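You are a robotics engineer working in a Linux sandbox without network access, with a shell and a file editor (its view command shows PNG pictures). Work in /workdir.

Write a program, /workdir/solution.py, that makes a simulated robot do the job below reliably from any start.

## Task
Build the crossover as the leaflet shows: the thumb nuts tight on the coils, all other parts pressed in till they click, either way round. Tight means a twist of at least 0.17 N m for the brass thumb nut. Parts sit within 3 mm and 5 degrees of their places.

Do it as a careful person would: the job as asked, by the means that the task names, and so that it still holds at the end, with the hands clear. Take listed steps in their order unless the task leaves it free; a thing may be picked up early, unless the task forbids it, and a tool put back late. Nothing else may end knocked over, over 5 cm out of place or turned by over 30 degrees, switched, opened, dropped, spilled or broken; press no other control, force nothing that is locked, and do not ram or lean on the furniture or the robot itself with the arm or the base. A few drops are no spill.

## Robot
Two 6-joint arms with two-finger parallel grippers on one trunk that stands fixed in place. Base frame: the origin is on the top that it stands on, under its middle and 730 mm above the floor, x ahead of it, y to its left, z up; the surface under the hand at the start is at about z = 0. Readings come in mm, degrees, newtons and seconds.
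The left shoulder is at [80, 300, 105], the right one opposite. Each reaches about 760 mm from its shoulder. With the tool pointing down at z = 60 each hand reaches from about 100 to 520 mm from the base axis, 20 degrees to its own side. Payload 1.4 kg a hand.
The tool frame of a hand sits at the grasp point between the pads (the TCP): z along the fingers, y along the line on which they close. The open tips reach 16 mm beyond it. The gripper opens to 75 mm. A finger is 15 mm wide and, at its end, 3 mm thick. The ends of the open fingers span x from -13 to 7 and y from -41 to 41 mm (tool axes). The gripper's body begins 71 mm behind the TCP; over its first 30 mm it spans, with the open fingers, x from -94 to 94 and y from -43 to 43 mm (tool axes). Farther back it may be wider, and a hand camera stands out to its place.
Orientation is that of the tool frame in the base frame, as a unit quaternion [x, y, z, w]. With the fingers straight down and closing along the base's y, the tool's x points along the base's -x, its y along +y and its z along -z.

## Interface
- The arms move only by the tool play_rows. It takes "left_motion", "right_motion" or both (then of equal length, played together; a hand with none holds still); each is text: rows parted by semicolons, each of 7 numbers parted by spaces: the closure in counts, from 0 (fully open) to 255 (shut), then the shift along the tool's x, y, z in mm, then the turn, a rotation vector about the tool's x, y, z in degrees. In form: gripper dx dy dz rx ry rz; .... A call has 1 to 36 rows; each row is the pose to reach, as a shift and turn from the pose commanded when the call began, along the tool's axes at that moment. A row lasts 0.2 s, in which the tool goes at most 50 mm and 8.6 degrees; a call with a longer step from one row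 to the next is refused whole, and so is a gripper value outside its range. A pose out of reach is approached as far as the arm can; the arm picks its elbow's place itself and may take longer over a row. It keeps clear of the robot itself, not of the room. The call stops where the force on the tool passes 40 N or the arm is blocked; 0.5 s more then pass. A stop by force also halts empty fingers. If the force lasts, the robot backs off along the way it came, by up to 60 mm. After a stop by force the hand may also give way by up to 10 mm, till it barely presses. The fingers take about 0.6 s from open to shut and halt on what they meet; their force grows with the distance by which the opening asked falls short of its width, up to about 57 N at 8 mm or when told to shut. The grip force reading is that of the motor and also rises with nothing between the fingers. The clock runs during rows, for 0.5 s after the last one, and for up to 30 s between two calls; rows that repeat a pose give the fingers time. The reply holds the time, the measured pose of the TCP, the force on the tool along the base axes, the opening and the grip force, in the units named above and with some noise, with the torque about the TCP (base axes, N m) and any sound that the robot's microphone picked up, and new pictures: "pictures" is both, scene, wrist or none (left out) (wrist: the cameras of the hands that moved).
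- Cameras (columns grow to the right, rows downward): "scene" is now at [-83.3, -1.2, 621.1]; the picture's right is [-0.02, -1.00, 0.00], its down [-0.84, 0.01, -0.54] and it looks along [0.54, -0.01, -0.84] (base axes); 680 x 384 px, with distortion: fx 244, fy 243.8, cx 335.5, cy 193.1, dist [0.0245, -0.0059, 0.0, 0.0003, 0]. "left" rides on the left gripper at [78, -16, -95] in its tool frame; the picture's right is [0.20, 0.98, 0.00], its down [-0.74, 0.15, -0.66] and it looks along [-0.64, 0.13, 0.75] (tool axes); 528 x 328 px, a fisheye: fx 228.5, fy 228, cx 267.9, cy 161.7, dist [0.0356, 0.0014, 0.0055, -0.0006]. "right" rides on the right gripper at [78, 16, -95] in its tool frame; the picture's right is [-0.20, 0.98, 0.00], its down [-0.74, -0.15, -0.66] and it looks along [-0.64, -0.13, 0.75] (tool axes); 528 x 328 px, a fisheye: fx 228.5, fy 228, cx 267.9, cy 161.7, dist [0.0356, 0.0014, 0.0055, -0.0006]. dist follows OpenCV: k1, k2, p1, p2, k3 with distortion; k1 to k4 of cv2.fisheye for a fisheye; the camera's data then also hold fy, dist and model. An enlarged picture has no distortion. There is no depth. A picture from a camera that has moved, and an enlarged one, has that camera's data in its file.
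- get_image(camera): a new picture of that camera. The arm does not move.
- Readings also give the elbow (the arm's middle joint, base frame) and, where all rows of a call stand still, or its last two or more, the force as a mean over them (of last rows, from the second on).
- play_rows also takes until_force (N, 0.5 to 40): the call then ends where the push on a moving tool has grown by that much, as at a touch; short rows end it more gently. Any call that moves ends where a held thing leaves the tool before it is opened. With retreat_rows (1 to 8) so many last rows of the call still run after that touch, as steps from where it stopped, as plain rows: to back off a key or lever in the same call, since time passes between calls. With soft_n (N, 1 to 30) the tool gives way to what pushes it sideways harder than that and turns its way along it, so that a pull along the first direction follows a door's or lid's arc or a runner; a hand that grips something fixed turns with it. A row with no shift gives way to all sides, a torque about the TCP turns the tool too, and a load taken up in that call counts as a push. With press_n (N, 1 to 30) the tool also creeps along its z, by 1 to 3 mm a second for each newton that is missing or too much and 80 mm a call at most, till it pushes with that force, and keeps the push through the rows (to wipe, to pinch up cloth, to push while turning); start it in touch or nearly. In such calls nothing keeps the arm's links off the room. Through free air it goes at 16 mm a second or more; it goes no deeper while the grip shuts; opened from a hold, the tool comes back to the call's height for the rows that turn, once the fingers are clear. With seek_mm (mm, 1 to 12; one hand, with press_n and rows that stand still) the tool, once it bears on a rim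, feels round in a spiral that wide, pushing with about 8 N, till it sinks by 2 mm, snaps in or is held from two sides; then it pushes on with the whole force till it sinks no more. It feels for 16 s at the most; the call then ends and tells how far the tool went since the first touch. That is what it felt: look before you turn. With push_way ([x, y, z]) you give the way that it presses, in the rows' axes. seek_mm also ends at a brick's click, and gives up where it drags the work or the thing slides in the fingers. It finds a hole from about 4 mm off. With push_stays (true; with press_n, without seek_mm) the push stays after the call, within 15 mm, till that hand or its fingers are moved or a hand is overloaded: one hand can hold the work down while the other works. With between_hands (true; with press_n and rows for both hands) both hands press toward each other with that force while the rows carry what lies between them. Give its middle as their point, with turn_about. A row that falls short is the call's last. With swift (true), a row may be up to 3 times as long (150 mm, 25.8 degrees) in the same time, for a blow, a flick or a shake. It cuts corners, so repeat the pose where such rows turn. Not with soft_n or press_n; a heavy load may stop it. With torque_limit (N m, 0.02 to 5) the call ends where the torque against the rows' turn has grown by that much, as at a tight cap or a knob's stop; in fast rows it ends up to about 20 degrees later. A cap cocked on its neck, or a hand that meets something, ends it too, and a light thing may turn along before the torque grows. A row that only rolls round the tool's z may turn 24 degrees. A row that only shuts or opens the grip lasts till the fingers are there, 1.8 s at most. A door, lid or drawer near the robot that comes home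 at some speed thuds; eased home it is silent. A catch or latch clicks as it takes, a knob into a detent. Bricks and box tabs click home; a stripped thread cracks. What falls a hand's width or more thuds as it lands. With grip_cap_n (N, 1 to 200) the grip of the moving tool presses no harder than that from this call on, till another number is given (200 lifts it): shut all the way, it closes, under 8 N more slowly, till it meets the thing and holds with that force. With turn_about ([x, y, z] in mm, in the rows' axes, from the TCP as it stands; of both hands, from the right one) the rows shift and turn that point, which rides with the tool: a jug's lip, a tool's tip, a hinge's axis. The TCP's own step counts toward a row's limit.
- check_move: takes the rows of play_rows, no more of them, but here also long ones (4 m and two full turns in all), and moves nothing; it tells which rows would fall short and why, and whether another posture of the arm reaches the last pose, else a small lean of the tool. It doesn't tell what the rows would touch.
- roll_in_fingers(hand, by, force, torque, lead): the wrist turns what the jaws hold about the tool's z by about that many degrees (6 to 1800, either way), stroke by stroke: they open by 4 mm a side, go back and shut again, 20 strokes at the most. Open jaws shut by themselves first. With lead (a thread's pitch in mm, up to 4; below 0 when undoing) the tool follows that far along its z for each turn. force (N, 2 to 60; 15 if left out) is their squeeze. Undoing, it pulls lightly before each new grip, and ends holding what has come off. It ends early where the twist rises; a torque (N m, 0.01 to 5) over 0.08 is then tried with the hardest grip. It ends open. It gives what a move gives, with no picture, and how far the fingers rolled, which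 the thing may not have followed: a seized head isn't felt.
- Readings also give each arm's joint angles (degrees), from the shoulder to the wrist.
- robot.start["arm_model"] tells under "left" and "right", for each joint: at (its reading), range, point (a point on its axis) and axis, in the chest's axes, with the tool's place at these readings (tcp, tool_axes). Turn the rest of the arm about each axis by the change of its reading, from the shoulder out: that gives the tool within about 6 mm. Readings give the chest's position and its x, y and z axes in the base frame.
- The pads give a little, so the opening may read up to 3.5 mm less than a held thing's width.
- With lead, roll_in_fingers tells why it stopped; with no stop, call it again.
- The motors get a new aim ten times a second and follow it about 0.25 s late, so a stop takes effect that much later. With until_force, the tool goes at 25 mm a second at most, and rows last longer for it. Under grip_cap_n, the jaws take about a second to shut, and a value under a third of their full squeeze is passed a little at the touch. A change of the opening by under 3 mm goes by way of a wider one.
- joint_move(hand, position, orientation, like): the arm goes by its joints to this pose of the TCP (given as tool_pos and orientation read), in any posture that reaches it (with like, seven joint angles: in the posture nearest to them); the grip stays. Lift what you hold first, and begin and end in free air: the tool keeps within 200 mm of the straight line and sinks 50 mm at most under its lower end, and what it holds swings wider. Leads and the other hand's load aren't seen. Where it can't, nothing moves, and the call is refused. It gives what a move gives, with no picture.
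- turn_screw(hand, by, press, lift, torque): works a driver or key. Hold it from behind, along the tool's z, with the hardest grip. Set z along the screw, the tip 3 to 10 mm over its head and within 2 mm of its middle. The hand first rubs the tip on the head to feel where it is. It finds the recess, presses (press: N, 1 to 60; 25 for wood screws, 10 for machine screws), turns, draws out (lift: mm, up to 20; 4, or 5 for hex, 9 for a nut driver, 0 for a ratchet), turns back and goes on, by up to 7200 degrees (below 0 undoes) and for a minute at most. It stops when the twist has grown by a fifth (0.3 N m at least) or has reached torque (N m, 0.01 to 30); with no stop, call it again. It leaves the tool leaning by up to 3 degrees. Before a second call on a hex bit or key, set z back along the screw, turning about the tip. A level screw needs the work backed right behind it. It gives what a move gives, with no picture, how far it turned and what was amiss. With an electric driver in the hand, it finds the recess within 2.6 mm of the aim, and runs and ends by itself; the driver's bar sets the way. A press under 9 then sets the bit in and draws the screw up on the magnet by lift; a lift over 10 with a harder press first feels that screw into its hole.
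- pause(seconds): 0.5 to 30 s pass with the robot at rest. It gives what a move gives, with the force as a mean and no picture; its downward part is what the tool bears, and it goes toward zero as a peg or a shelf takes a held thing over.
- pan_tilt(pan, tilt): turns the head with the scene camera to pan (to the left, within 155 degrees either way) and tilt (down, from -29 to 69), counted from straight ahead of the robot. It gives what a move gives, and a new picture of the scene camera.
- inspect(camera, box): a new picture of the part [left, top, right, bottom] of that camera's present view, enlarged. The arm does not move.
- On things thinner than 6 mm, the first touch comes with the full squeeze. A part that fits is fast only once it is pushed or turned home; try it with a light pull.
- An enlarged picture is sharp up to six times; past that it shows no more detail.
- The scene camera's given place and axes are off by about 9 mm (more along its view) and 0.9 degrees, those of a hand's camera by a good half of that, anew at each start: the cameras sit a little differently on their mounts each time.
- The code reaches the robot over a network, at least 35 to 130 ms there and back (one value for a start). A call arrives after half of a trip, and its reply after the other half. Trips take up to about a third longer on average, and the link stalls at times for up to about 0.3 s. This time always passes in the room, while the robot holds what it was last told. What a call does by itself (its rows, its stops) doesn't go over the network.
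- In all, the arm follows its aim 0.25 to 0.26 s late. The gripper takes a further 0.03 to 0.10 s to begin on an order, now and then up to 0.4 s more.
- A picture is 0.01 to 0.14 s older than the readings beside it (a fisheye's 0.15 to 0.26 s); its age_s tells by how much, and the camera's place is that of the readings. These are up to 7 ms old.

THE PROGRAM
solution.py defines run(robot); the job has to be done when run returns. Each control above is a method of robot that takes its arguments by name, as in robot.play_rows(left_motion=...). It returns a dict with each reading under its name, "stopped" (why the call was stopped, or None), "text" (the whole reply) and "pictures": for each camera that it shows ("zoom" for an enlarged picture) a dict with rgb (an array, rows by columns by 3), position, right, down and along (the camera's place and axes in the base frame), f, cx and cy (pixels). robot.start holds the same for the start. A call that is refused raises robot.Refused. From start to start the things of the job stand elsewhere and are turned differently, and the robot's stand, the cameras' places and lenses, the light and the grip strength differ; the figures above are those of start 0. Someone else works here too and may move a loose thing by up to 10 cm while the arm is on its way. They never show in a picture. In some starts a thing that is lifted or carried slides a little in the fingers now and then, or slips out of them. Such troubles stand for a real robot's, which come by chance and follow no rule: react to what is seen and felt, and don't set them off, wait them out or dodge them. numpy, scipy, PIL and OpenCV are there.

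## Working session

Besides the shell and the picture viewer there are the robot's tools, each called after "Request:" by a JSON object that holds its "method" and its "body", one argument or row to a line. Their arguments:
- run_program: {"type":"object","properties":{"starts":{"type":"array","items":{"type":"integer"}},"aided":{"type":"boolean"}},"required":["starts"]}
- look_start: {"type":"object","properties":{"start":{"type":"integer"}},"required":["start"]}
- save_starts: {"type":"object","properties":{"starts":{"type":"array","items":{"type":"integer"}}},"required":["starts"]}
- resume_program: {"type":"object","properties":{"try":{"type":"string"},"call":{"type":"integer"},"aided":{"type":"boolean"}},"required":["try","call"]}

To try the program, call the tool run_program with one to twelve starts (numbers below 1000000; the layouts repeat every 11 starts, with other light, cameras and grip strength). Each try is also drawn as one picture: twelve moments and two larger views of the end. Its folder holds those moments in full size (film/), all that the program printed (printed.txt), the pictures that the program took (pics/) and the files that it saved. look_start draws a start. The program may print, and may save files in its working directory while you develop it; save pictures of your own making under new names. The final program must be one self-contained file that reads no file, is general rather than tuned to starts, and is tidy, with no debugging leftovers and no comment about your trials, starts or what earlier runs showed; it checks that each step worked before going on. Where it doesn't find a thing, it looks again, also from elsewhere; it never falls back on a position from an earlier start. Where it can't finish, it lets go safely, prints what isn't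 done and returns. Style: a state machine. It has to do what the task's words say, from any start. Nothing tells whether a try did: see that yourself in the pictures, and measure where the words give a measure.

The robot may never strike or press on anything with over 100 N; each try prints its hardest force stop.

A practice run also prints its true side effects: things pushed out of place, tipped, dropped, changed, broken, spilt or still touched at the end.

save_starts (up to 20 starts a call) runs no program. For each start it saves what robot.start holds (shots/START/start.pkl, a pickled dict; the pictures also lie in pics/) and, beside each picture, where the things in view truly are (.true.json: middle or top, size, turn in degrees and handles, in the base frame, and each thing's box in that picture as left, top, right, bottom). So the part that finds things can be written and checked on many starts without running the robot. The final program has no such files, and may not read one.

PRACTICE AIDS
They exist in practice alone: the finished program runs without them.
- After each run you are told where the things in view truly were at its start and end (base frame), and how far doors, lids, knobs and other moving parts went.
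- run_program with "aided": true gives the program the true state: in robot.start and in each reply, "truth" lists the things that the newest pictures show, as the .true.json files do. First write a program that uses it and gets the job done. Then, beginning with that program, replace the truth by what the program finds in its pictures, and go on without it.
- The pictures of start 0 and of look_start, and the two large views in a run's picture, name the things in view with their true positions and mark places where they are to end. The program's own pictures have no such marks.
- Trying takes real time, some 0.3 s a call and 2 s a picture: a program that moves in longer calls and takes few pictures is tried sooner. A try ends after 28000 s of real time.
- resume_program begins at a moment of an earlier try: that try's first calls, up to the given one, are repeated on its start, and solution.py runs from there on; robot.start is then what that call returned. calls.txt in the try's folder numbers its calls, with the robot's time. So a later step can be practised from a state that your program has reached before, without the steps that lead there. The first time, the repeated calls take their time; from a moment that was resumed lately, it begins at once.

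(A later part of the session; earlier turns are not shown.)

```bash
cd /workdir; d=$(ls -d runs/* | tail -1); echo $d; cut -c1-900 $d/printed.txt | grep -v '^right_\|^chest'; head -5 $d/calls.txt
```

```text
runs/003_start0
['Refused', 'start']
dict_keys(['stopped', 'text', 'time_s', 'left_tool_pos', 'left_orientation', 'left_ft_force', 'left_moment', 'left_gripper_width', 'left_finger_force', 'left_joint angles', 'left_elbow', 'right_tool_pos', 'right_orientation', 'right_ft_force', 'right_moment', 'right_gripper_width', 'right_finger_force', 'right_joint angles', 'right_elbow', 'chest position', 'chest axes', 'head pan, tilt', 'pictures', 'arm_model'])
1.1341195106506348
time_s: 1.0
left_tool_pos: [393.0, 295.5, 145.4]
left_orientation: [0.001, 1.0, -0.004, -0.018]
left_ft_force: [-3.8, -0.4, -1.7]
left_moment: [0.02, 0.0, 0.0]
left_gripper_width: 74.9
left_finger_force: 0.0
left_joint angles: [0.5, 26.3, 0.0, 67.8, 87.9, 89.6, 0.4]
left_elbow: [194.3, 299.3, 340.2]
left hand out of reach, approached as far as the arm can: row 2 (row 2: joint 4 at its end (1 is at the shoulder); short by 7.0 mm and 0.0 degrees)
left joints allow a turn about the tool's z of: [120.0, -120.0]
head pan, tilt: [-0.9, 57.2]
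dict_keys(['stopped', 'text', 'time_s', 'left_tool_pos', 'left_orientation', 'left_ft_force', 'left_moment', 'left_gripper_width', 'left_finger_force', 'left_joint angles', 'left_elbow', 'left hand out of reach, approached as far as the arm can', 'right_tool_pos', 'right_orientation', 'right_ft_force', 'right_moment', 'right_gripper_width', 'right_finger_force', 'right_joint angles', 'right_elbow', "left joints allow a turn about the tool's z of", 'chest position', 'chest axes', 'head pan, tilt', 'pictures'])
  t 2.6 [393.3, 295.9, 145.4] [0.001, 1.0, -0.003, -0.017] [-2.7, -0.1, -0.3] [0.5, 26.3, 0.0, 67.9, 87.9, 89.6, 0.4] None
  t 3.5 [398.8, 298.0, 149.4] [0.001, 1.0, -0.001, -0.004] [-1.8, -0.6, -0.8] [0.2, 26.3, 0.0, 66.5, 87.6, 89.9, 0.2] None
1.1570844650268555
  t 4.6 [301.1, 298.8, 149.0] [-0.001, 1.0, -0.002, -0.002] [2.7, -1.9, 0.7] [0.1, 3.2, 0.0, 95.9, 81.1, 89.8, 0.2] None
1.196664810180664
  t 5.7 [299.4, 149.3, 149.5] [0.003, 1.0, -0.005, -0.001] [-0.3, 0.4, -0.4] [27.8, 10.8, 0.0, 87.1, 81.9, 89.4, 27.5] None
1.1928660869598389
  t 6.8 [303.1, 299.0, 149.8] [-0.002, 1.0, -0.002, 0.003] [1.6, -0.5, -0.2] [0.1, 3.1, 0.0, 95.7, 80.9, 89.8, 0.3] None
2.0766992568969727
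_moment: [0.01, 0.0, 0.03]
head pan, tilt: [-0.9, 57.2]
  t 8.4 [302.4, 298.9, 149.2] [-0.002, 1.0, -0.001, 0.001] [0.6, 0.8, 0.3] [0.1, 3.1, 0.0, 95.9, 80.9, 89.9, 0.3] None
  t 9.2 [301.4, 299.5, 149.4] [0.0, 1.0, -0.001, 0.001] [1.0, 0.2, 0.0] [0.0, 3.0, 0.0, 96.0, 81.0, 89.9, 0.1] None
  t 10.0 [299.8, 299.1, 149.9] [0.001, 1.0, -0.001, 0.001] [0.2, -0.3, 0.0] [0.1, 2.6, 0.0, 96.2, 81.1, 89.9, 0.1] None
  t 10.8 [298.4, 299.2, 150.6] [0.0, 1.0, -0.001, 0.0] [1.6, -0.3, -0.2] [0.1, 2.4, 0.0, 96.3, 81.2, 89.9, 0.1] None
  t 11.6 [297.8, 299.3, 150.0] [0.0, 1.0, -0.001, -0.001] [0.4, 0.2, 0.3] [0.1, 2.4, 0.0, 96.5, 81.2, 89.9, 0.1] None
  t 12.4 [296.6, 298.9, 149.9] [0.001, 1.0, -0.001, -0.001] [2.5, -0.5, 1.5] [0.2, 2.1, 0.0, 96.8, 81.2, 89.9, 0.1] None
  t 13.2 [294.7, 298.6, 149.9] [0.001, 1.0, -0.001, -0.001] [2.5, -0.6, 2.4] [0.2, 1.7, 0.0, 97.2, 81.2, 89.9, 0.1] None
  t 14.0 [293.2, 298.6, 150.0] [0.001, 1.0, -0.001, -0.002] [1.8, 0.5, 1.2] [0.2, 1.4, 0.0, 97.5, 81.2, 89.9, 0.1] None
  t 14.8 [291.7, 299.3, 149.7] [0.0, 1.0, -0.001, -0.003] [1.2, -0.4, 0.7] [0.1, 1.2, 0.0, 97.9, 81.2, 89.9, 0.1] None
  t 15.6 [291.7, 299.3, 149.8] [0.0, 1.0, -0.001, -0.003] [-1.2, 0.1, -0.2] [0.1, 1.2, 0.0, 97.8, 81.3, 89.9, 0.1] None
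  t 16.4 [292.7, 299.5, 150.2] [0.0, 1.0, -0.001, -0.001] [-1.3, -0.1, -0.7] [0.1, 1.3, 0.0, 97.6, 81.3, 89.9, 0.1] None
  t 17.2 [293.2, 299.4, 150.1] [0.0, 1.0, -0.001, -0.002] [0.2, -0.9, -0.6] [0.0, 1.5, 0.0, 97.5, 81.3, 89.9, 0.1] None
  t 18.0 [293.5, 299.5, 149.9] [0.0, 1.0, -0.001, -0.003] [-0.6, -0.9, -0.6] [0.0, 1.6, 0.0, 97.4, 81.3, 89.9, 0.1] None
  t 18.8 [294.7, 299.3, 149.8] [0.0, 1.0, -0.001, -0.003] [-1.8, -0.4, -0.8] [0.0, 1.9, 0.0, 97.1, 81.3, 89.9, 0.1] None
  t 19.6 [296.0, 299.4, 149.7] [0.0, 1.0, -0.001, -0.002] [-1.1, 0.2, -0.8] [0.0, 2.1, 0.0, 96.9, 81.3, 89.9, 0.1] None
  t 20.4 [297.2, 299.1, 149.7] [0.001, 1.0, -0.001, -0.002] [-0.9, -0.6, 0.1] [0.1, 2.4, 0.0, 96.6, 81.3, 89.9, 0.1] None
  t 21.2 [298.2, 299.2, 148.9] [0.0, 1.0, -0.001, -0.003] [-1.1, -1.0, -1.0] [0.1, 2.6, 0.0, 96.6, 81.1, 89.9, 0.1] None
  t 22.0 [299.4, 298.9, 149.8] [0.0, 1.0, -0.001, -0.001] [-1.2, 0.1, -0.6] [0.1, 2.7, 0.0, 96.2, 81.2, 89.9, 0.1] None
  t 22.8 [300.6, 299.1, 149.5] [0.001, 1.0, -0.001, -0.001] [-2.0, 0.6, -0.7] [0.1, 3.0, 0.0, 96.0, 81.2, 89.9, 0.1] None
  t 23.6 [301.1, 299.1, 149.3] [0.0, 1.0, -0.001, -0.002] [-1.0, 0.8, -0.7] [0.1, 3.2, 0.0, 95.8, 81.2, 89.9, 0.1] None
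  t 24.4 [303.1, 299.5, 150.1] [0.0, 1.0, -0.001, -0.001] [-1.1, 0.4, -1.0] [0.0, 3.5, 0.0, 95.3, 81.3, 89.9, 0.0] None
  t 25.2 [303.1, 300.0, 150.0] [0.0, 1.0, -0.001, 0.0] [0.0, 0.0, -1.0] [-0.1, 3.5, 0.0, 95.3, 81.2, 89.9, -0.1] None
  t 26.0 [303.1, 300.5, 150.3] [0.0, 1.0, -0.001, 0.0] [0.4, 0.1, 0.6] [-0.2, 3.5, 0.0, 95.3, 81.2, 89.9, -0.2] None
  t 26.8 [303.1, 301.8, 150.0] [0.0, 1.0, -0.001, -0.001] [-0.7, -1.4, -0.5] [-0.4, 3.5, 0.0, 95.3, 81.2, 89.9, -0.4] None
  t 27.6 [303.1, 302.3, 150.0] [-0.001, 1.0, -0.001, -0.001] [-0.7, 0.1, -0.8] [-0.5, 3.5, 0.0, 95.3, 81.2, 89.9, -0.5] None
  t 28.4 [303.1, 303.4, 149.9] [0.0, 1.0, -0.001, 0.0] [0.7, -0.4, 0.9] [-0.7, 3.5, 0.0, 95.3, 81.2, 89.9, -0.7] None
  t 29.3 [303.1, 304.2, 150.0] [0.0, 1.0, -0.001, -0.001] [-1.0, -0.6, 0.6] [-0.9, 3.5, 0.0, 95.3, 81.2, 89.9, -0.9] None
  t 30.1 [303.3, 305.1, 150.1] [0.0, 1.0, -0.001, -0.001] [-0.5, -0.8, -1.0] [-1.1, 3.5, 0.0, 95.3, 81.2, 89.9, -1.1] None
  t 30.9 [303.1, 306.0, 149.9] [0.0, 1.0, -0.001, -0.001] [-0.7, -0.5, -1.2] [-1.3, 3.6, 0.0, 95.3, 81.2, 89.9, -1.3] None
  t 31.7 [303.2, 307.1, 150.1] [0.0, 1.0, -0.001, -0.001] [-2.2, 0.4, -0.5] [-1.5, 3.5, 0.0, 95.3, 81.2, 89.9, -1.5] None
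  t 32.5 [303.2, 307.6, 150.1] [0.0, 1.0, -0.001, -0.001] [-0.7, 0.5, -0.4] [-1.6, 3.5, 0.0, 95.3, 81.2, 89.9, -1.6] None
left hand would fall short: row 1 (row 1: joint 4 at its end (1 is at the shoulder); short by 155.0 mm and 0.0 degrees; no clear posture reaches the last pose from here; it does with the tool turned by [0.0, -30.0, 0.0] degrees about the base axes) dict_keys(['stopped', 'text', 'left hand would fall short', 'pictures'])
2.827805280685425 taken dict_keys(['stopped', 'text', 'taken', 'pictures'])
2.0452473163604736 3.67 times; it has an f, cx and cy of its own (528, 528, 3) {'position': array([225.4, 292.1, 245.2]), 'right': array([-0.2035,  0.9791, -0.0025]), 'down': array([0.7402, 0.1555, 0.6542]), 'along': array([ 0.6409,  0.1312, -0.7563]), 'f': 838.3, 'cx': 276.3, 'cy': 457.0, 'age_s': 0.236}
1 1.0 s play_rows
2 2.6 s pause
3 3.5 s joint_move
4 4.6 s joint_move
5 5.7 s joint_move
```

```bash
cd /workdir; cat > lib.py <<'EOF'
import pickle, numpy as np, cv2, os, sys, time
from scipy.spatial.transform import Rotation as Rot
np.set_printoptions(precision=2, suppress=True, linewidth=200)
def T(R=None,p=(0,0,0)):
    M=np.eye(4); M[:3,3]=p
    if R is not None: M[:3,:3]=R
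    return M
def inv(M): return T(M[:3,:3].T,-M[:3,:3].T@M[:3,3])
def rv(v): return Rot.from_rotvec(np.radians(v)).as_matrix()
def vr(R): return np.degrees(Rot.from_matrix(R).as_rotvec())
DOWN=np.diag([-1.,1,-1])
def down(yaw=0,pitch=0,roll=0): return rv([0,0,yaw])@DOWN@rv([0,pitch,0])@rv([roll,0,0])
def meas(r,h): return T(Rot.from_quat(r[h+'_orientation']).as_matrix(), r[h+'_tool_pos'])
def campose(p): return T(np.array([p['right'],p['down'],p['along']]).T,p['position'])
class Dev:
    def __init__(s,robot):
        s.robot=robot; s.r=robot.start; s.log=[]; s.grip={'left':0,'right':0}; s.f=open('log.txt','w')
        s.cmd={h:T(DOWN,s.r[h+'_tool_pos']) for h in ('left','right')}
    def say(s,*a): print(*a,file=s.f,flush=True)
    def call(s,name,**k):
        r=getattr(s.robot,name)(**k)
        if 'time_s' in r: s.r=r
        s.log.append((name,k,r,{h:c.copy() for h,c in s.cmd.items()},s.r)); return r
    def pose(s,h): return meas(s.r,h)
    def rows(s,h,D,step=40,hold=0,**k):
        v=vr(D[:3,:3]); n=int(max(1,np.ceil(np.linalg.norm(D[:3,3])/step),np.ceil(np.linalg.norm(v)/8)))
        rows=[[s.grip[h],*(D[:3,3]*i/n),*(v*i/n)] for i in list(range(1,n+1))+[n]*hold]
        s.cmd[h]=s.cmd[h]@D
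        return s.call('play_rows',**{h+'_motion':';'.join(' '.join(f'{x:.2f}' for x in r) for r in rows)},**k)
    def go(s,h,p,R,n=2,**k):
        for i in range(n):
            M=s.pose(h); C=s.cmd[h]
            D=inv(C)@T(R@M[:3,:3].T@C[:3,:3],C[:3,3]+np.array(p)-M[:3,3])
            r=s.rows(h,D,**k)
            for key in r:
                if 'reach' in key: s.say(key,r[key])
        return r
    def st(s,h,tag=''):
        r=s.r; s.say(tag,r['time_s'],r[h+'_tool_pos'],vr(s.pose(h)[:3,:3]@DOWN),'F',r[h+'_ft_force'],'w',r[h+'_gripper_width'],r[h+'_finger_force'],r['stopped'])
    def save(s): pickle.dump(s.log,open('log.pkl','wb'))
EOF
cat > solution.py <<'EOF'
import sys; sys.path.insert(0,'/workdir')
from lib import *
def run(robot):
    d=Dev(robot)
    for box in ([0,0,528,328],[100,0,430,328],[130,0,400,200],[220,60,308,148],[150,60,400,148]):
        r=d.call('inspect',camera='left',box=box); z=r['pictures']['zoom']; d.say(box,r['text'],z['rgb'].shape,z['f'],z['cx'],z['cy'],z['along'])
    for box in ([0,0,680,384],[250,100,350,300],[250,150,363,214],[500,250,613,314]):
        r=d.call('inspect',camera='scene',box=box); z=r['pictures']['zoom']; d.say(box,r['text'],z['rgb'].shape,z['f'],z['cx'],z['cy'],z['along'])
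    h='left'
    for p,yaw in (([380,200,120],0),([380,130,120],-30),([380,60,120],-60),([370,20,120],-100),([330,120,130],-110),([400,160,120],40),([330,150,90],0)):
        d.go(h,p,down(yaw)); d.st(h)
        d.call('inspect',camera=h,box=[130,0,400,230])
        d.call('get_image',camera=h)
    d.go(h,[330,300,130],down(0))
    h='right'
    for p,yaw in (([380,-130,120],0),([380,-50,120],30),([380,0,120],70),([340,20,120],110),([400,-50,110],-20),([330,-30,80],10)):
        d.go(h,p,down(yaw)); d.st(h)
        d.call('inspect',camera=h,box=[130,0,400,230])
        d.call('get_image',camera=h)
    d.save()
EOF
```

```text
(no output)
```

Request:
{"method": "run_program", "body": {
  "starts": [0]
}}

```text
start 0: the program ran to its end; ended at 41 s after 63 calls; force stops 0; side effects: none; picture: runs/004_start0/film.png
truly, at the start (base frame, mm): large copper coil middle [439.0, 339.0, 26.0], turned 177.0 degrees; medium copper coil middle [209.0, 220.0, 24.0], turned -47.0 degrees; small copper coil middle [195.0, 306.0, 22.0], turned -26.0 degrees; brass thumb nut middle [339.0, 392.0, 21.0], turned -101.0 degrees; brass thumb nut middle [177.0, 25.0, 10.0], turned -119.0 degrees; brass thumb nut middle [484.0, 120.0, 21.0], turned -150.0 degrees; ceramic resistor middle [330.0, -224.0, 20.0], turned -116.0 degrees; ceramic resistor middle [256.0, -291.0, 20.0], turned -137.0 degrees; green terminal block middle [227.0, 68.0, 21.0], turned -5.0 degrees; green terminal block middle [396.0, -250.0, 21.0], turned 93.0 degrees; orange blade fuse middle [195.0, -229.0, 22.0], turned -110.0 degrees; yellow can capacitor middle [478.0, -97.0, 34.0], turned 41.0 degrees; blue can capacitor middle [558.0, -261.0, 20.0], turned 65.0 degrees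; red can capacitor middle [493.0, -226.0, 29.0], turned 13.0 degrees; black can capacitor middle [323.0, -125.0, 26.0], turned 7.0 degrees; circuit board middle [357.0, 65.0, 38.0], turned -90.0 degrees
truly, at the end (base frame, mm): large copper coil middle [439.0, 339.0, 26.0], turned 177.0 degrees; medium copper coil middle [209.0, 220.0, 24.0], turned -47.0 degrees; small copper coil middle [195.0, 306.0, 22.0], turned -26.0 degrees; brass thumb nut middle [339.0, 392.0, 21.0], turned -101.0 degrees; brass thumb nut middle [177.0, 25.0, 10.0], turned -119.0 degrees; brass thumb nut middle [484.0, 120.0, 21.0], turned -150.0 degrees; ceramic resistor middle [330.0, -224.0, 20.0], turned -116.0 degrees; ceramic resistor middle [256.0, -291.0, 20.0], turned -137.0 degrees; green terminal block middle [227.0, 68.0, 21.0], turned -5.0 degrees; green terminal block middle [396.0, -250.0, 21.0], turned 93.0 degrees; orange blade fuse middle [195.0, -229.0, 22.0], turned -110.0 degrees; yellow can capacitor middle [478.0, -97.0, 34.0], turned 41.0 degrees; blue can capacitor middle [558.0, -261.0, 20.0], turned 65.0 degrees; red can capacitor middle [493.0, -226.0, 29.0], turned 13.0 degrees; black can capacitor middle [323.0, -125.0, 26.0], turned 7.0 degrees; circuit board middle [357.0, 65.0, 38.0], turned -90.0 degrees
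```

```bash
cd /workdir; d=$(ls -d runs/* | tail -1); echo $d; cut -c1-250 $d/log.txt; ls $d/pics | grep png | tr '\n' ' '
```

```text
runs/004_start0
[0, 0, 528, 328] 0.54 times; it has an f, cx and cy of its own (528, 528, 3) 123.1 263.8 263.8 [ 0.61  0.13 -0.78]
[100, 0, 430, 328] 1.09 times; it has an f, cx and cy of its own (528, 528, 3) 248.1 270.7 258.4 [ 0.61  0.13 -0.78]
[130, 0, 400, 200] 1.45 times; it has an f, cx and cy of its own (528, 528, 3) 330.9 271.1 391.7 [ 0.61  0.13 -0.78]
[220, 60, 308, 148] 5.48 times; it has an f, cx and cy of its own (528, 528, 3) 1253.2 287.6 603.2 [ 0.61  0.13 -0.78]
[150, 60, 400, 148] 1.79 times; it has an f, cx and cy of its own (528, 528, 3) 409.3 245.6 385.0 [ 0.61  0.13 -0.78]
[0, 0, 680, 384] 1.01 times; it has an f, cx and cy of its own (385, 680, 3) 247.5 338.0 193.5 [ 0.54 -0.01 -0.84]
[250, 100, 350, 300] 1.93 times; it has an f, cx and cy of its own (385, 680, 3) 471.1 408.3 179.1 [ 0.54 -0.01 -0.84]
[250, 150, 363, 214] 6.01 times; it has an f, cx and cy of its own (385, 680, 3) 1467.6 513.7 259.1 [ 0.54 -0.01 -0.84]
[500, 250, 613, 314] 6.06 times; it has an f, cx and cy of its own (385, 680, 3) 1478.7 -973.3 -337.8 [ 0.54 -0.01 -0.84]
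 3.0 [379.5, 200.2, 119.6] [0.34 0.23 0.23] F [2.4, 1.2, 0.0] w 74.9 0.1 None
 5.5 [380.7, 129.6, 120.9] [ -0.23   0.23 -30.13] F [-3.7, 2.4, -2.4] w 74.9 0.1 None
left hand out of reach, approached as far as the arm can row 1 (row 1: joint 4 at its end (1 is at the shoulder); short by 5.0 mm and 1.0 degrees)
 7.9 [381.1, 63.1, 120.9] [ -0.84  -0.96 -59.84] F [-1.1, 1.2, -0.3] w 74.9 0.1 None
 10.7 [367.7, 19.9, 117.8] [  -0.13   -1.05 -100.22] F [-3.1, 4.1, -1.7] w 74.9 0.1 None
 12.9 [329.7, 120.2, 129.1] [   0.27   -0.13 -109.95] F [1.4, -1.9, 0.1] w 74.9 0.1 None
 18.4 [400.6, 160.5, 121.0] [-0.35  0.35 40.24] F [-2.2, 1.3, -0.9] w 74.9 0.0 None
 21.2 [327.6, 150.6, 91.1] [-0.23 -0.23 -0.11] F [-2.9, 2.9, -0.7] w 74.9 0.1 None
 26.0 [379.5, -130.0, 119.9] [-0.11  0.   -0.11] F [-2.1, -1.1, -1.5] w 75.2 0.1 None
right hand out of reach, approached as far as the arm can row 4 (row 4: joint 4 at its end (1 is at the shoulder); short by 16.0 mm and 6.0 degrees)
right hand out of reach, approached as far as the arm can row 1 (row 1: joint 4 at its end (1 is at the shoulder); short by 12.0 mm and 5.0 degrees)
 28.4 [379.8, -62.1, 119.3] [ 0.92 -0.69 25.07] F [-1.5, -2.1, -1.1] w 75.2 0.0 None
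right hand out of reach, approached as far as the arm can row 1 (row 1: joint 4 at its end (1 is at the shoulder); short by 6.0 mm and 4.0 degrees)
right hand out of reach, approached as far as the arm can row 1 (row 1: joint 4 at its end (1 is at the shoulder); short by 6.0 mm and 3.0 degrees)
 30.3 [382.0, -55.7, 117.4] [ 0.93 -1.16 32.05] F [-2.2, -1.9, -0.6] w 75.2 0.1 None
right hand out of reach, approached as far as the arm can row 1 (row 1: joint 4 at its end (1 is at the shoulder); short by 5.0 mm and 4.0 degrees)
 34.0 [446.3, -111.4, 117.9] [ -0.27  -1.88 110.77] F [5.8, 4.7, 1.9] w 75.2 0.0 None
right hand out of reach, approached as far as the arm can row 4 (row 4: joint 4 at its end (1 is at the shoulder); short by 5.0 mm and 8.0 degrees)
right hand out of reach, approached as far as the arm can row 1 (row 1: joint 4 at its end (1 is at the shoulder); short by 4.0 mm and 4.0 degrees)
 36.4 [456.5, -120.2, 118.9] [-0.13 -3.77 83.89] F [-0.7, -0.1, 0.9] w 75.2 0.1 None
 40.6 [232.2, -55.2, 73.8] [-0.92 -2.98  9.52] F [-1.7, -1.5, -0.8] w 75.2 0.1 None
000_left.png 000_right.png 000_scene.png 001_zoom.png 002_zoom.png 003_zoom.png 004_zoom.png 005_zoom.png 006_zoom.png 007_zoom.png 008_zoom.png 009_zoom.png 012_zoom.png 013_left.png 017_zoom.png 018_left.png 021_zoom.png 022_left.png 026_zoom.png 027_left.png 030_zoom.png 031_left.png 035_zoom.png 036_left.png 039_zoom.png 040_left.png 046_zoom.png 047_right.png 051_zoom.png 052_right.png 055_zoom.png 056_right.png 060_zoom.png 061_right.png 064_zoom.png 065_right.png 069_zoom.png 070_right.png 
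```

```bash
cd /workdir; cat > mont.py <<'EOF'
import sys, cv2, numpy as np
def mont(ims, cols, out, w=None):
    ims=[cv2.imread(i) if isinstance(i,str) else i for i in ims]
    if w: ims=[cv2.resize(i,(w,int(i.shape[0]*w/i.shape[1])),interpolation=cv2.INTER_AREA if w<i.shape[1] else cv2.INTER_CUBIC) for i in ims]
    H=max(i.shape[0] for i in ims); W=max(i.shape[1] for i in ims)
    rows=(len(ims)+cols-1)//cols
    m=np.zeros((rows*H,cols*W,3),np.uint8)
    for k,i in enumerate(ims): m[k//cols*H:k//cols*H+i.shape[0],k%cols*W:k%cols*W+i.shape[1]]=i
    cv2.imwrite(out,m)
if __name__=='__main__':
    mont(sys.argv[3:],int(sys.argv[1]),'/workdir/v/m.png',int(sys.argv[2]) or None)
EOF
cd runs/004_start0/pics; python3 /workdir/mont.py 3 0 017_zoom.png 021_zoom.png 026_zoom.png 030_zoom.png 039_zoom.png 051_zoom.png
```

```text
(no output)
```

View /workdir/v/m.png

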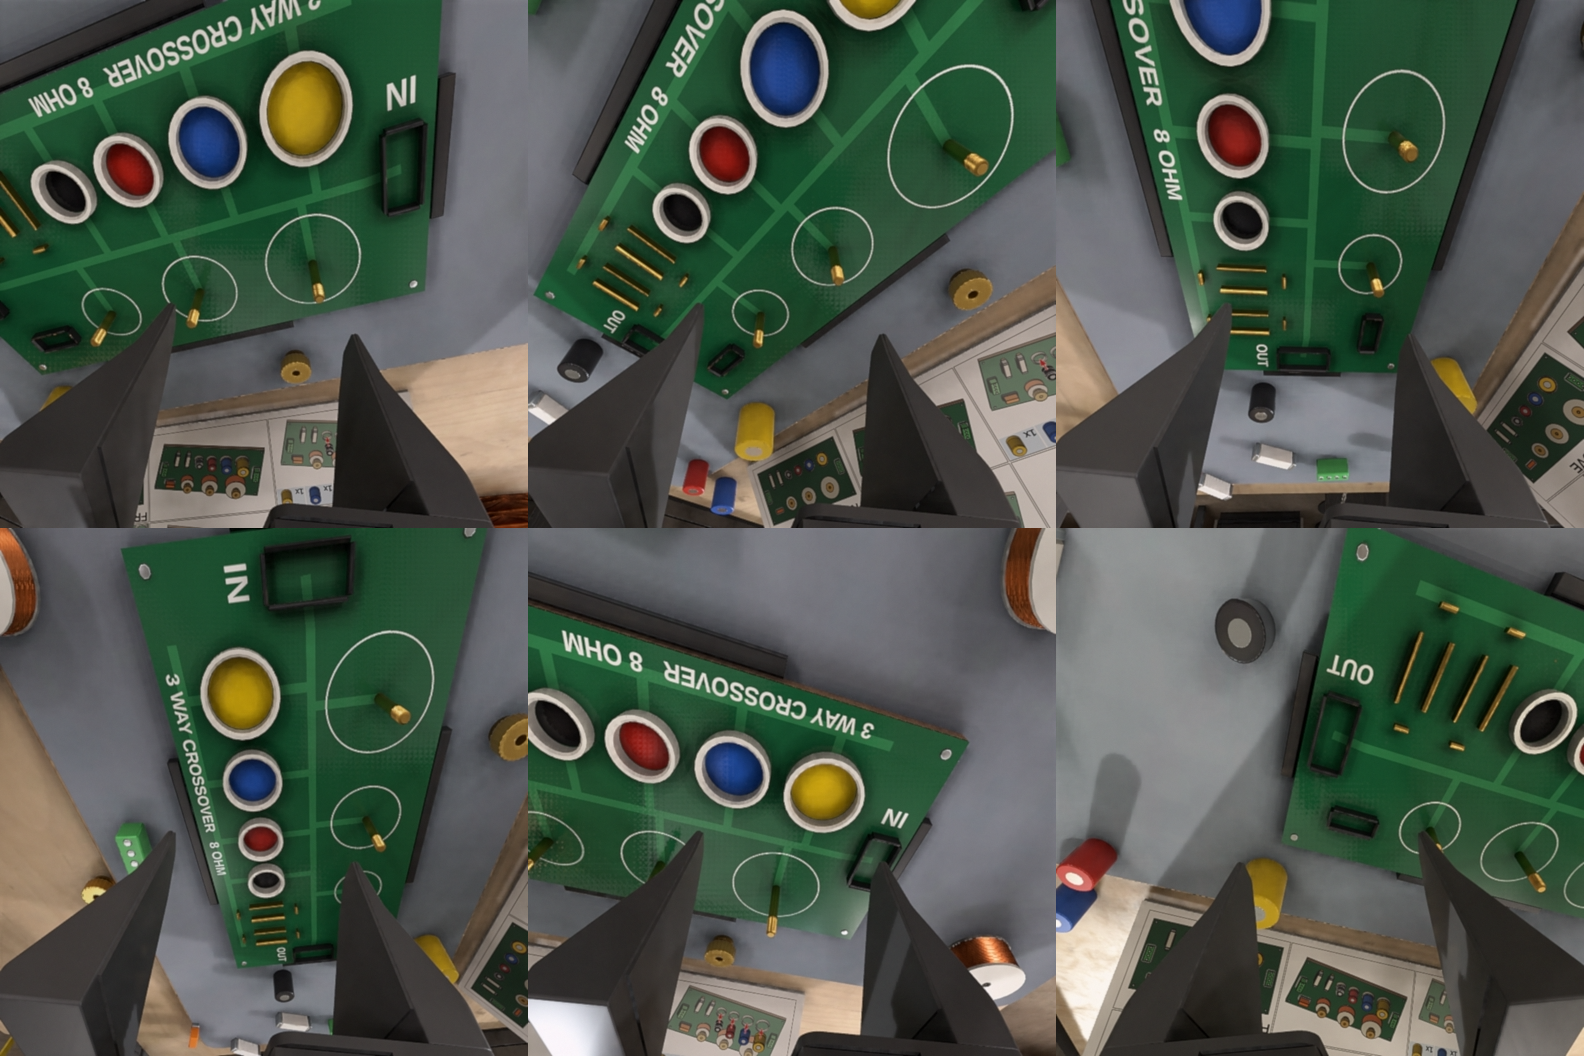

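```bash
cd /workdir; mkdir -p src; cat > src/a_geometry.py <<'EOF'
import itertools
from dataclasses import dataclass, field

import cv2
import numpy as np
from scipy import ndimage
from scipy.spatial.transform import Rotation

# ----------------------------------------------------------------------------
# Geometry. Poses are 4 x 4 matrices; lengths are in mm, angles in degrees.
# ----------------------------------------------------------------------------

X, Y, Z = np.eye(3)
DOWN = np.diag([-1.0, 1.0, -1.0])
HANDS = ("left", "right")


def pose(rotation=None, position=(0, 0, 0)):
    matrix = np.eye(4)
    matrix[:3, 3] = position
    if rotation is not None:
        matrix[:3, :3] = rotation
    return matrix


def shift(x=0.0, y=0.0, z=0.0):
    return pose(None, (x, y, z))


def turn(vector):
    """Rotation matrix of a rotation vector."""
    return cv2.Rodrigues(np.radians(np.asarray(vector, float)))[0]


def spin(x=0.0, y=0.0, z=0.0):
    return pose(turn((x, y, z)))


def turn_vector(rotation):
    return Rotation.from_matrix(rotation[:3, :3]).as_rotvec(degrees=True)


def inverse(matrix):
    return pose(matrix[:3, :3].T, -matrix[:3, :3].T @ matrix[:3, 3])


def apply(matrix, points):
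    return np.asarray(points, float) @ matrix[:3, :3].T + matrix[:3, 3]


def norm(vector):
    return np.linalg.norm(vector, axis=-1)


def unit(vector):
    vector = np.asarray(vector, float)
    return vector / np.maximum(norm(vector), 1e-9)[..., None]


def angle_between(a, b):
    return float(np.degrees(np.arccos(np.clip(unit(a) @ unit(b), -1, 1))))


def wrap(angle, period=360.0):
    return (angle + period / 2) % period - period / 2


def align(a, b):
    """The smallest rotation that takes direction a to direction b."""
    axis = np.cross(a, b)
    if norm(axis) < 1e-6:
        axis = np.cross(a, X if abs(a[0]) < 0.9 else Y)
    return turn(unit(axis) * angle_between(a, b))


def nudge(matrix, step, pivot):
    """The pose after a world shift step[:3] and a turn step[3:] about the pivot."""
    rotation = turn(step[3:])
    return pose(rotation, pivot + step[:3] - rotation @ pivot) @ matrix


def difference(a, b, pivot):
    """The step that nudges pose b into pose a."""
    delta = a @ inverse(b)
    return np.r_[apply(delta, pivot) - pivot, turn_vector(delta)]


def blend(a, b, share):
    return nudge(a, share * difference(b, a, a[:3, 3]), a[:3, 3])


class Kinematics:
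    """Closed-form kinematics of one arm, taken from the robot's own arm model.

    The joints are swing, shoulder, elbow, wrist pitch, wrist yaw and roll.
    """

    JOINTS = [0, 1, 3, 4, 5, 6]

    def __init__(self, model, chest):
        self.at = np.array(model["at"])[self.JOINTS]
        self.low, self.high = np.array(model["range"])[self.JOINTS].T
        self.points = apply(chest, np.array(model["point"])[self.JOINTS])
        self.axes = unit(np.array(model["axis"])[self.JOINTS] @ chest[:3, :3].T)
        tool_axes = Rotation.from_matrix(np.array(model["tool_axes"]).T).as_matrix()
        self.home = chest @ pose(tool_axes, model["tcp"])
        base, shoulder, elbow, pitch, yaw, roll = self.points
        wrist = roll + self.axes[5] * ((yaw - roll) @ self.axes[5])
        out = np.cross(self.axes[1], Z)
        self.base = np.r_[base[:2], shoulder[2]]
        self.shoulder_out = (shoulder - base) @ out
        links = np.array([elbow - shoulder, pitch - elbow, wrist - pitch])
        self.lengths = norm(links)
        self.wrist_in_tool = apply(inverse(self.home), wrist)
        self.signs = np.array([self.axes[0, 2], 1, 1, 1, -self.axes[4] @ out,
                               self.axes[5] @ self.home[:3, 2]]).round()
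        self.zero = self.at - self.signs * self._angles(self.home[None])[0]

    def _angles(self, tools):
        rotation = tools[:, :3, :3]
        wrist = rotation @ self.wrist_in_tool + tools[:, :3, 3] - self.base
        swing = np.arctan2(wrist[:, 1], wrist[:, 0])
        out = np.stack([np.cos(swing), np.sin(swing), 0 * swing], 1)
        side = np.cross(Z, out)
        along = rotation[:, :, 2]
        yaw = -np.arcsin(np.clip((along * side).sum(1), -1, 1))
        dip = np.arctan2(-along[:, 2], (along * out).sum(1))
        back = -np.sin(dip)[:, None] * out - np.cos(dip)[:, None] * Z
        roll = np.arctan2(-(rotation[:, :, 1] * back).sum(1), (rotation[:, :, 0] * back).sum(1))
        upper, fore, hand = self.lengths
        reach = norm(wrist[:, :2]) - self.shoulder_out - hand * np.cos(dip)
        rise = wrist[:, 2] + hand * np.sin(dip)
        cosine = (reach ** 2 + rise ** 2 - upper ** 2 - fore ** 2) / (2 * upper * fore)
        bend = np.arccos(np.where(np.abs(cosine) <= 1, cosine, np.nan))
        lift = np.arctan2(rise, reach) + np.arctan2(fore * np.sin(bend), upper + fore * np.cos(bend))
        return np.degrees(np.stack([swing, -lift, bend, dip + lift - bend, yaw, roll], 1))

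    def solve(self, tools):
        """Joint angles for one tool pose or a stack of them; NaN where out of reach."""
        tools = np.asarray(tools)
        joints = self.zero + self.signs * self._angles(tools.reshape(-1, 4, 4))
        return joints.reshape(*tools.shape[:-2], 6)

    def margin(self, joints):
        """Degrees left to the nearest joint limit."""
        room = np.minimum(joints - self.low, self.high - joints)
        room[..., 2] = np.minimum(room[..., 2], joints[..., 2] - 30)
        return np.nan_to_num(room.min(-1), nan=-90.0)

    def chain(self, joints):
        """Tool pose, and a point and the axis of every joint."""
        motion, points, axes = np.eye(4), [], []
        for point, axis, angle in zip(self.points, self.axes, joints - self.at):
            points.append(apply(motion, point))
            axes.append(motion[:3, :3] @ axis)
            rotation = turn(axis * angle)
            motion = motion @ pose(rotation, point - rotation @ point)
        return motion @ self.home, np.array(points), np.array(axes)

    def tool(self, joints):
        return self.chain(joints)[0]
EOF
cat > t.py <<'EOF'
exec(open('/workdir/src/a_geometry.py').read())
import pickle
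np.set_printoptions(precision=2, suppress=True, linewidth=200)
L=pickle.load(open('/workdir/runs/004_start0/log.pkl','rb'))
s=pickle.load(open('/workdir/shots/0/start.pkl','rb'))
for h in HANDS:
    k=Kinematics(s['arm_model'][h],pose(np.array(s['chest axes']).T,s['chest position']))
    print(k.signs,k.zero,k.lengths,k.wrist_in_tool,k.shoulder_out)
    for n,a,r,c,_ in L[10::6]:
        if 'time_s' not in r: continue
        M=pose(Rotation.from_quat(r[h+'_orientation']).as_matrix(),r[h+'_tool_pos']); q=np.array(r[h+'_joint angles'])[k.JOINTS]
        print(q,k.solve(M)-q,difference(k.tool(q),M,M[:3,3]), k.solve(c[h])-q)
for i in range(11):
    s=pickle.load(open(f'/workdir/shots/{i}/start.pkl','rb')); print(s['chest position'],s['arm_model']['left']['point'][0],[ (round(p['f'],1),p['cx'],p['cy']) for p in s['pictures'].values()])
EOF
python3 t.py
```

```text
[-1.  1.  1.  1. -1. -1.] [  0.    90.01  13.74 -13.75  90.     0.  ] [264.07 252.19  74.01] [ -43.92   -0.   -166.29] 20.00094708071221
[15.4 23.7 77.1 79.4 90.2 15.6] [ 0.03  0.04 -0.09  0.16  0.07  0.07] [ 0.3  -0.03 -0.21 -0.09 -0.09 -0.03] [ 1.05 -2.21  2.38 -2.45  1.26  1.16]
[ 47.1  40.2  51.6  87.2  89.9 -53.1] [-0.02 -0.02  0.07  0.04 -0.06 -0.04] [ 0.27 -0.26  0.12 -0.02 -0.1   0.03] [ 1.24  2.71 -3.64  2.18  2.57  0.86]
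[25.6 16.2 93.7 69.9 89.9 25.5] [-0.03 -0.04  0.01 -0.07 -0.01 -0.04] [-0.33 -0.03 -0.14  0.06  0.1   0.01] [ 1.93  1.02 -2.18  1.28  2.88  1.55]
[ 0.2  9.4 93.2 77.4 90.2  0.1] [ 0.03 -0.01  0.07  0.05  0.03  0.02] [ 0.5   0.07  0.19 -0.03 -0.11  0.01] [ 2.2  -1.18 -1.47  1.19  2.3   2.25]
[ 0.2  9.4 93.2 77.4 90.2  0.1] [ 0.03  0.01 -0.    0.1   0.03  0.02] [ 0.4   0.07 -0.01 -0.03 -0.11  0.01] [ 2.2  -1.18 -1.47  1.19  2.3   2.25]
[1. 1. 1. 1. 1. 1.] [  0.01  90.01  13.76 -13.76  90.     0.  ] [263.99 252.29  73.94] [ -44.04   -0.02 -166.3 ] 20.000870386368884
[ 0.4 26.7 73.5 81.8 89.8  0.5] [-0.01 -0.15  0.17 -0.06 -0.04 -0.  ] [ 0.43 -0.07 -0.2  -0.04  0.04  0.01] [ 0.1  -2.14  2.66 -2.51  0.2  -0.01]
[ 0.4 26.7 73.5 81.8 89.8  0.5] [ 0.01 -0.12  0.13 -0.05 -0.04  0.01] [ 0.33 -0.17 -0.2  -0.04  0.04  0.01] [ 0.1  -2.14  2.66 -2.51  0.2  -0.01]
[ 0.4 26.7 73.5 81.8 89.8  0.5] [-0.02 -0.13  0.13 -0.05 -0.04 -0.02] [ 0.33  0.03 -0.2  -0.04  0.04  0.01] [ 0.1  -2.14  2.66 -2.51  0.2  -0.01]
[25.1 29.6 68.4 82.  90.1 25.1] [ 0.01  0.05 -0.17  0.18  0.01  0.12] [ 0.12 -0.07 -0.46  0.03 -0.05  0.11] [ 0.94 -1.77  2.01 -1.94  1.38  1.03]
[ 31.6  37.7  55.8  85.   89.5 -79.1] [ 0.04 -0.01  0.04 -0.08  0.07 -0.03] [-0.14 -0.22  0.03  0.03  0.08 -0.07] [ 33.09    nan    nan    nan   1.63 228.95]
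[0.0, -0.1, 104.8] [60.0, 300.0, -40.9] [(244.0, 335.5, 193.1), (228.5, 267.9, 161.7), (228.5, 267.9, 161.7)]
[-0.0, 0.0, 105.0] [60.0, 300.0, -40.9] [(300.0, 335.5, 193.1), (228.5, 267.9, 161.7), (228.5, 267.9, 161.7)]
[-0.1, 0.1, 105.0] [60.0, 300.0, -40.9] [(292.3, 335.5, 193.1), (228.5, 267.9, 161.7), (228.5, 267.9, 161.7)]
[0.1, -0.0, 105.1] [60.0, 300.0, -40.9] [(267.7, 335.5, 193.1), (228.5, 267.9, 161.7), (228.5, 267.9, 161.7)]
[-0.2, -0.1, 105.1] [60.0, 300.0, -40.9] [(299.9, 335.5, 193.1), (228.5, 267.9, 161.7), (228.5, 267.9, 161.7)]
[-0.0, -0.1, 105.0] [60.0, 300.0, -40.9] [(276.4, 335.5, 193.1), (228.5, 267.9, 161.7), (228.5, 267.9, 161.7)]
[-0.0, 0.1, 105.0] [60.0, 300.0, -40.9] [(312.7, 335.5, 193.1), (228.5, 267.9, 161.7), (228.5, 267.9, 161.7)]
[0.1, 0.0, 104.9] [60.0, 300.0, -40.9] [(282.8, 335.5, 193.1), (228.5, 267.9, 161.7), (228.5, 267.9, 161.7)]
[0.1, 0.2, 105.1] [60.0, 300.0, -40.9] [(253.7, 335.5, 193.1), (228.5, 267.9, 161.7), (228.5, 267.9, 161.7)]
[0.2, 0.1, 105.1] [60.0, 300.0, -40.9] [(233.2, 335.5, 193.1), (228.5, 267.9, 161.7), (228.5, 267.9, 161.7)]
[0.2, -0.2, 104.8] [60.0, 300.0, -40.9] [(285.1, 335.5, 193.1), (228.5, 267.9, 161.7), (228.5, 267.9, 161.7)]
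```

```bash
cd /workdir; cat > lib.py <<'EOF'
import pickle, os, sys, time, glob, json
for _f in sorted(glob.glob('/workdir/src/a_*.py')): exec(compile(open(_f).read(),_f,'exec'))
np.set_printoptions(precision=2, suppress=True, linewidth=200)
def meas(r,h): return pose(Rotation.from_quat(r[h+'_orientation']).as_matrix(), r[h+'_tool_pos'])
def campose(p): return pose(Rotation.from_matrix(np.array([p['right'],p['down'],p['along']]).T).as_matrix(),p['position'])
def down(yaw=0,pitch=0,roll=0): return turn([0,0,yaw])@DOWN@turn([0,pitch,0])@turn([roll,0,0])
class Dev:
    def __init__(s,robot):
        s.robot=robot; s.r=robot.start; s.log=[]; s.grip={'left':0,'right':0}; s.f=open('log.txt','w')
        s.cmd={h:pose(DOWN,s.r[h+'_tool_pos']) for h in HANDS}
        s.k={h:Kinematics(s.r['arm_model'][h],pose(np.array(s.r['chest axes']).T,s.r['chest position'])) for h in HANDS}
        s.log.append(('start',{},s.r,dict(s.cmd),s.r))
    def say(s,*a): print(*a,file=s.f,flush=True)
    def call(s,name,**k):
        r=getattr(s.robot,name)(**k)
        if 'time_s' in r: s.r=r
        for key in r:
            if 'reach' in key: s.say(key,r[key])
        s.log.append((name,k,r,{h:c.copy() for h,c in s.cmd.items()},s.r)); return r
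    def pose(s,h): return meas(s.r,h)
    def play(s,h,poses,**k):
        C=inverse(s.cmd[h]); rows=[[s.grip[h],*(C@P)[:3,3],*turn_vector(C@P)] for P in poses]
        s.cmd[h]=poses[-1]
        return s.call('play_rows',**{h+'_motion':';'.join(' '.join(f'{x:.3f}' for x in r) for r in rows)},**k)
    def goj(s,h,P,**kw):
        k=s.k[h]; a=k.solve(s.cmd[h]); b=k.solve(P)
        for n in range(1,37):
            ps=[k.tool(a+(b-a)*i/n) for i in range(n+1)]
            d=np.array([difference(q,p,p[:3,3]) for p,q in zip(ps,ps[1:])])
            if norm(d[:,:3]).max()<40 and norm(d[:,3:]).max()<8.3: break
        return s.play(h,ps[1:],**kw)
    def st(s,h,tag=''):
        r=s.r; s.say(tag,r['time_s'],r[h+'_tool_pos'],turn_vector(s.pose(h)[:3,:3]@DOWN),'F',r[h+'_ft_force'],'w',r[h+'_gripper_width'],r[h+'_finger_force'],r['stopped'])
    def save(s): pickle.dump(s.log,open('log.pkl','wb'))
def scenebox(p,P,half):
    c=apply(inverse(campose(p)),P); u=c[0]/c[2]; v=c[1]/c[2]; r2=u*u+v*v; g=1+p['dist'][0]*r2+p['dist'][1]*r2*r2
    x=p['cx']+p['f']*u*g; y=p['cy']+p['f']*v*g
    return [int(x-half*1.77),int(y-half),int(x+half*1.77),int(y+half)]
def fishbox(p,P,half):
    c=apply(inverse(campose(p)),P); r=np.hypot(c[0],c[1]); t=np.arctan2(r,c[2]); g=t*(1+p['dist'][0]*t*t+p['dist'][1]*t**4+p['dist'][2]*t**6)/r
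    x=p['cx']+p['f']*c[0]*g; y=p['cy']+p['f']*c[1]*g
    return [int(max(0,x-half)),int(max(0,y-half)),int(min(528,x+half)),int(min(328,y+half))]
EOF
cat > solution.py <<'EOF'
import sys; sys.path.insert(0,'/workdir')
from lib import *
def run(robot):
    d=Dev(robot); rng=np.random.default_rng(int(robot.start['pictures']['scene']['f']))
    for h,sg in (('left',1),('right',-1)):
        k=d.k[h]; n=0
        while n<22:
            P=pose(down(rng.uniform(-150,150),rng.uniform(-15,15)*(n%2),rng.uniform(-15,15)*(n%2)),[rng.uniform(280,440),rng.uniform(0,220) if sg>0 else rng.uniform(-100,80),rng.uniform(105,135)])
            q=k.solve(P)
            if k.margin(q)<4.5: continue
            c=P@shift(78,0,-95)@spin(0,-40,0); hit=c[:3,3]+c[:3,2]*(20-c[2,3])/c[2,2]
            hit=(hit+c[:3,3])/2
            if not(270<hit[0]<440 and -90<hit[1]<220): continue
            n+=1
            d.goj(h,P); d.st(h)
            d.call('inspect',camera=h,box=[135,0,400,200])
        d.goj(h,pose(down(0),[330,300*sg,130]))
    d.save()
EOF
```

```text
(no output)
```

Request:
{"method": "run_program", "body": {
  "starts": [3,9]
}}

```text
start 3: the program ran to its end; ended at 126 s after 90 calls; force stops 0; side effects: none; picture: runs/005_start3/film.png
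truly, at the start (base frame, mm): large copper coil middle [503.0, 400.0, 26.0], turned 0.0 degrees; medium copper coil middle [208.0, 365.0, 24.0], turned -57.0 degrees; small copper coil middle [454.0, 326.0, 22.0], turned -177.0 degrees; brass thumb nut middle [472.0, 41.0, 21.0], turned -143.0 degrees; brass thumb nut middle [503.0, 270.0, 21.0], turned 113.0 degrees; brass thumb nut middle [471.0, 163.0, 21.0], turned -111.0 degrees; ceramic resistor middle [373.0, -201.0, 20.0], turned -118.0 degrees; ceramic resistor middle [254.0, -299.0, 20.0], turned 12.0 degrees; green terminal block middle [208.0, -11.0, 21.0], turned -85.0 degrees; green terminal block middle [220.0, -128.0, 21.0], turned -171.0 degrees; orange blade fuse middle [406.0, -151.0, 22.0], turned -3.0 degrees; yellow can capacitor middle [234.0, 51.0, 34.0], turned 1.0 degrees; blue can capacitor middle [501.0, -108.0, 31.0], turned -15.0 degrees; red can capacitor middle [553.0, -221.0, 18.0], turned 149.0 degrees; black can capacitor middle [510.0, -235.0, 26.0], turned 86.0 degrees; circuit board middle [357.0, 65.0, 38.0], turned -90.0 degrees
truly, at the end (base frame, mm): large copper coil middle [503.0, 400.0, 26.0], turned 0.0 degrees; medium copper coil middle [208.0, 365.0, 24.0], turned -57.0 degrees; small copper coil middle [454.0, 326.0, 22.0], turned -177.0 degrees; brass thumb nut middle [472.0, 41.0, 21.0], turned -143.0 degrees; brass thumb nut middle [503.0, 270.0, 21.0], turned 113.0 degrees; brass thumb nut middle [471.0, 163.0, 21.0], turned -111.0 degrees; ceramic resistor middle [373.0, -201.0, 20.0], turned -118.0 degrees; ceramic resistor middle [254.0, -299.0, 20.0], turned 12.0 degrees; green terminal block middle [208.0, -11.0, 21.0], turned -85.0 degrees; green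 terminal block middle [220.0, -128.0, 21.0], turned -171.0 degrees; orange blade fuse middle [406.0, -151.0, 22.0], turned -3.0 degrees; yellow can capacitor middle [234.0, 51.0, 34.0], turned 1.0 degrees; blue can capacitor middle [501.0, -108.0, 31.0], turned -15.0 degrees; red can capacitor middle [553.0, -221.0, 18.0], turned 149.0 degrees; black can capacitor middle [510.0, -235.0, 26.0], turned 86.0 degrees; circuit board middle [357.0, 65.0, 38.0], turned -90.0 degrees

start 9: the program ran to its end; ended at 138 s after 90 calls; force stops 0; side effects: none; picture: runs/005_start9/film.png
truly, at the start (base frame, mm): large copper coil middle [234.0, 324.0, 26.0], turned 175.0 degrees; medium copper coil middle [492.0, 287.0, 24.0], turned -170.0 degrees; small copper coil middle [218.0, 253.0, 22.0], turned -27.0 degrees; brass thumb nut middle [153.0, 148.0, 10.0], turned 145.0 degrees; brass thumb nut middle [389.0, 342.0, 21.0], turned -8.0 degrees; brass thumb nut middle [333.0, 368.0, 21.0], turned -116.0 degrees; ceramic resistor middle [491.0, 97.0, 20.0], turned -10.0 degrees; ceramic resistor middle [235.0, -26.0, 20.0], turned -164.0 degrees; green terminal block middle [518.0, -257.0, 21.0], turned 98.0 degrees; green terminal block middle [246.0, -260.0, 21.0], turned -15.0 degrees; orange blade fuse middle [481.0, -86.0, 22.0], turned -92.0 degrees; yellow can capacitor middle [480.0, -325.0, 23.0], turned 159.0 degrees; blue can capacitor middle [423.0, -177.0, 31.0], turned 40.0 degrees; red can capacitor middle [164.0, 25.0, 12.0], turned 1.0 degrees; black can capacitor middle [153.0, -260.0, 15.0], turned -137.0 degrees; circuit board middle [357.0, 65.0, 38.0], turned -90.0 degrees
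truly, at the end (base frame, mm): large copper coil middle [234.0, 324.0, 26.0], turned 175.0 degrees; medium copper coil middle [492.0, 287.0, 24.0], turned -170.0 degrees; small copper coil middle [218.0, 253.0, 22.0], turned -27.0 degrees; brass thumb nut middle [153.0, 148.0, 10.0], turned 145.0 degrees; brass thumb nut middle [389.0, 342.0, 21.0], turned -8.0 degrees; brass thumb nut middle [333.0, 368.0, 21.0], turned -116.0 degrees; ceramic resistor middle [491.0, 97.0, 20.0], turned -10.0 degrees; ceramic resistor middle [235.0, -26.0, 20.0], turned -164.0 degrees; green terminal block middle [518.0, -257.0, 21.0], turned 98.0 degrees; green terminal block middle [246.0, -260.0, 21.0], turned -15.0 degrees; orange blade fuse middle [481.0, -86.0, 22.0], turned -92.0 degrees; yellow can capacitor middle [480.0, -325.0, 23.0], turned 159.0 degrees; blue can capacitor middle [423.0, -177.0, 31.0], turned 40.0 degrees; red can capacitor middle [164.0, 25.0, 12.0], turned 1.0 degrees; black can capacitor middle [153.0, -260.0, 15.0], turned -137.0 degrees; circuit board middle [357.0, 65.0, 38.0], turned -90.0 degrees
```

```bash
cd /workdir; grep -c reach runs/005_start*/log.txt; cat > t.py <<'EOF'
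from lib import *
from scipy.optimize import least_squares
for run in ('005_start3','005_start9'):
  L=pickle.load(open(f'/workdir/runs/{run}/log.pkl','rb')); s=L[0][2]
  for h in HANDS:
    k=Kinematics(s['arm_model'][h],pose(np.array(s['chest axes']).T,s['chest position']))
    D=[(c[h],np.array(r[h+'_joint angles'])[k.JOINTS]) for n,a,r,c,_ in L if n=='start' or h+'_motion' in a]
    C0=D[0][0]; C=np.array([d[0] for d in D]); Q=np.array([d[1] for d in D])
    def feats(q):
        M,p,ax=k.chain(q); 
        tq=lambda j,x: np.cross(x-p[j],-Z)@ax[j]/1000
        return [tq(1,M[:3,3]),tq(2,M[:3,3]),tq(3,M[:3,3]),tq(4,M[:3,3])]
    F=np.array([feats(q) for q in Q])
    dirn=np.sign(np.diff(Q,axis=0,prepend=Q[:1]))
    def res(x,show=False):
        C1=nudge(C0,x[:6],C0[:3,3]); qc=k.solve(C1@inverse(C0)@C)
        e=qc-Q-dirn*x[10:16]; e[:,1:5]-=F*x[6:10]
        if show: print(e.std(0),'raw mean',(qc-Q).mean(0),'raw sd',(qc-Q).std(0),'start',(qc-Q)[0],C1[:3,3])
        return np.nan_to_num(e).ravel()
    x=least_squares(res,np.zeros(16)).x; print(run,h,x[:6],x[6:10],x[10:]); res(x,1)
EOF
python3 t.py
```

```text
runs/005_start3/log.txt:0
runs/005_start9/log.txt:0
005_start3 left [ 0.94 -0.14 -0.04 -0.33  1.57  0.08] [ 0.21 -0.87 -1.47 -1.48] [0.1  0.26 0.18 0.02 0.19 0.25]
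[0.11 0.17 0.25 0.19 0.16 0.15] raw mean [-0.    0.06 -0.2   0.02  0.01 -0.07] raw sd [0.15 0.3  0.3  0.2  0.26 0.29] start [ 0.06  0.15 -0.18  0.   -0.04  0.02] [397.24 296.56 110.56]
005_start3 right [-0.04  0.24 -1.02  0.23  2.26 -0.07] [ 0.51 -0.28 -1.75 -0.32] [0.09 0.32 0.35 0.16 0.17 0.24]
[0.14 0.22 0.33 0.23 0.09 0.17] raw mean [-0.    0.14 -0.04  0.02 -0.03  0.05] raw sd [0.17 0.39 0.48 0.3  0.19 0.29] start [ 0.02  0.14  0.07 -0.05  0.05  0.08] [ 397.26 -296.46  117.78]
005_start9 left [ 0.82  0.19 -1.14 -0.26  1.66  0.01] [ 0.81 -0.51  0.55 -0.47] [0.13 0.28 0.22 0.08 0.21 0.27]
[0.11 0.1  0.15 0.15 0.12 0.16] raw mean [-0.02  0.24 -0.11  0.01 -0.01 -0.11] raw sd [0.17 0.3  0.26 0.16 0.24 0.29] start [-0.01  0.35 -0.14  0.05  0.03 -0.  ] [397.82 296.69 108.26]
005_start9 right [ 0.44  0.21  0.54  0.32  2.19 -0.03] [-0.01 -0.43  1.2  -0.18] [0.13 0.32 0.2  0.09 0.21 0.26]
[0.09 0.17 0.26 0.19 0.12 0.11] raw mean [ 0.01 -0.04 -0.07 -0.01 -0.01  0.07] raw sd [0.15 0.35 0.33 0.2  0.23 0.27] start [ 0.02  0.02 -0.09  0.06 -0.03  0.04] [ 397.54 -296.19  118.04]
```

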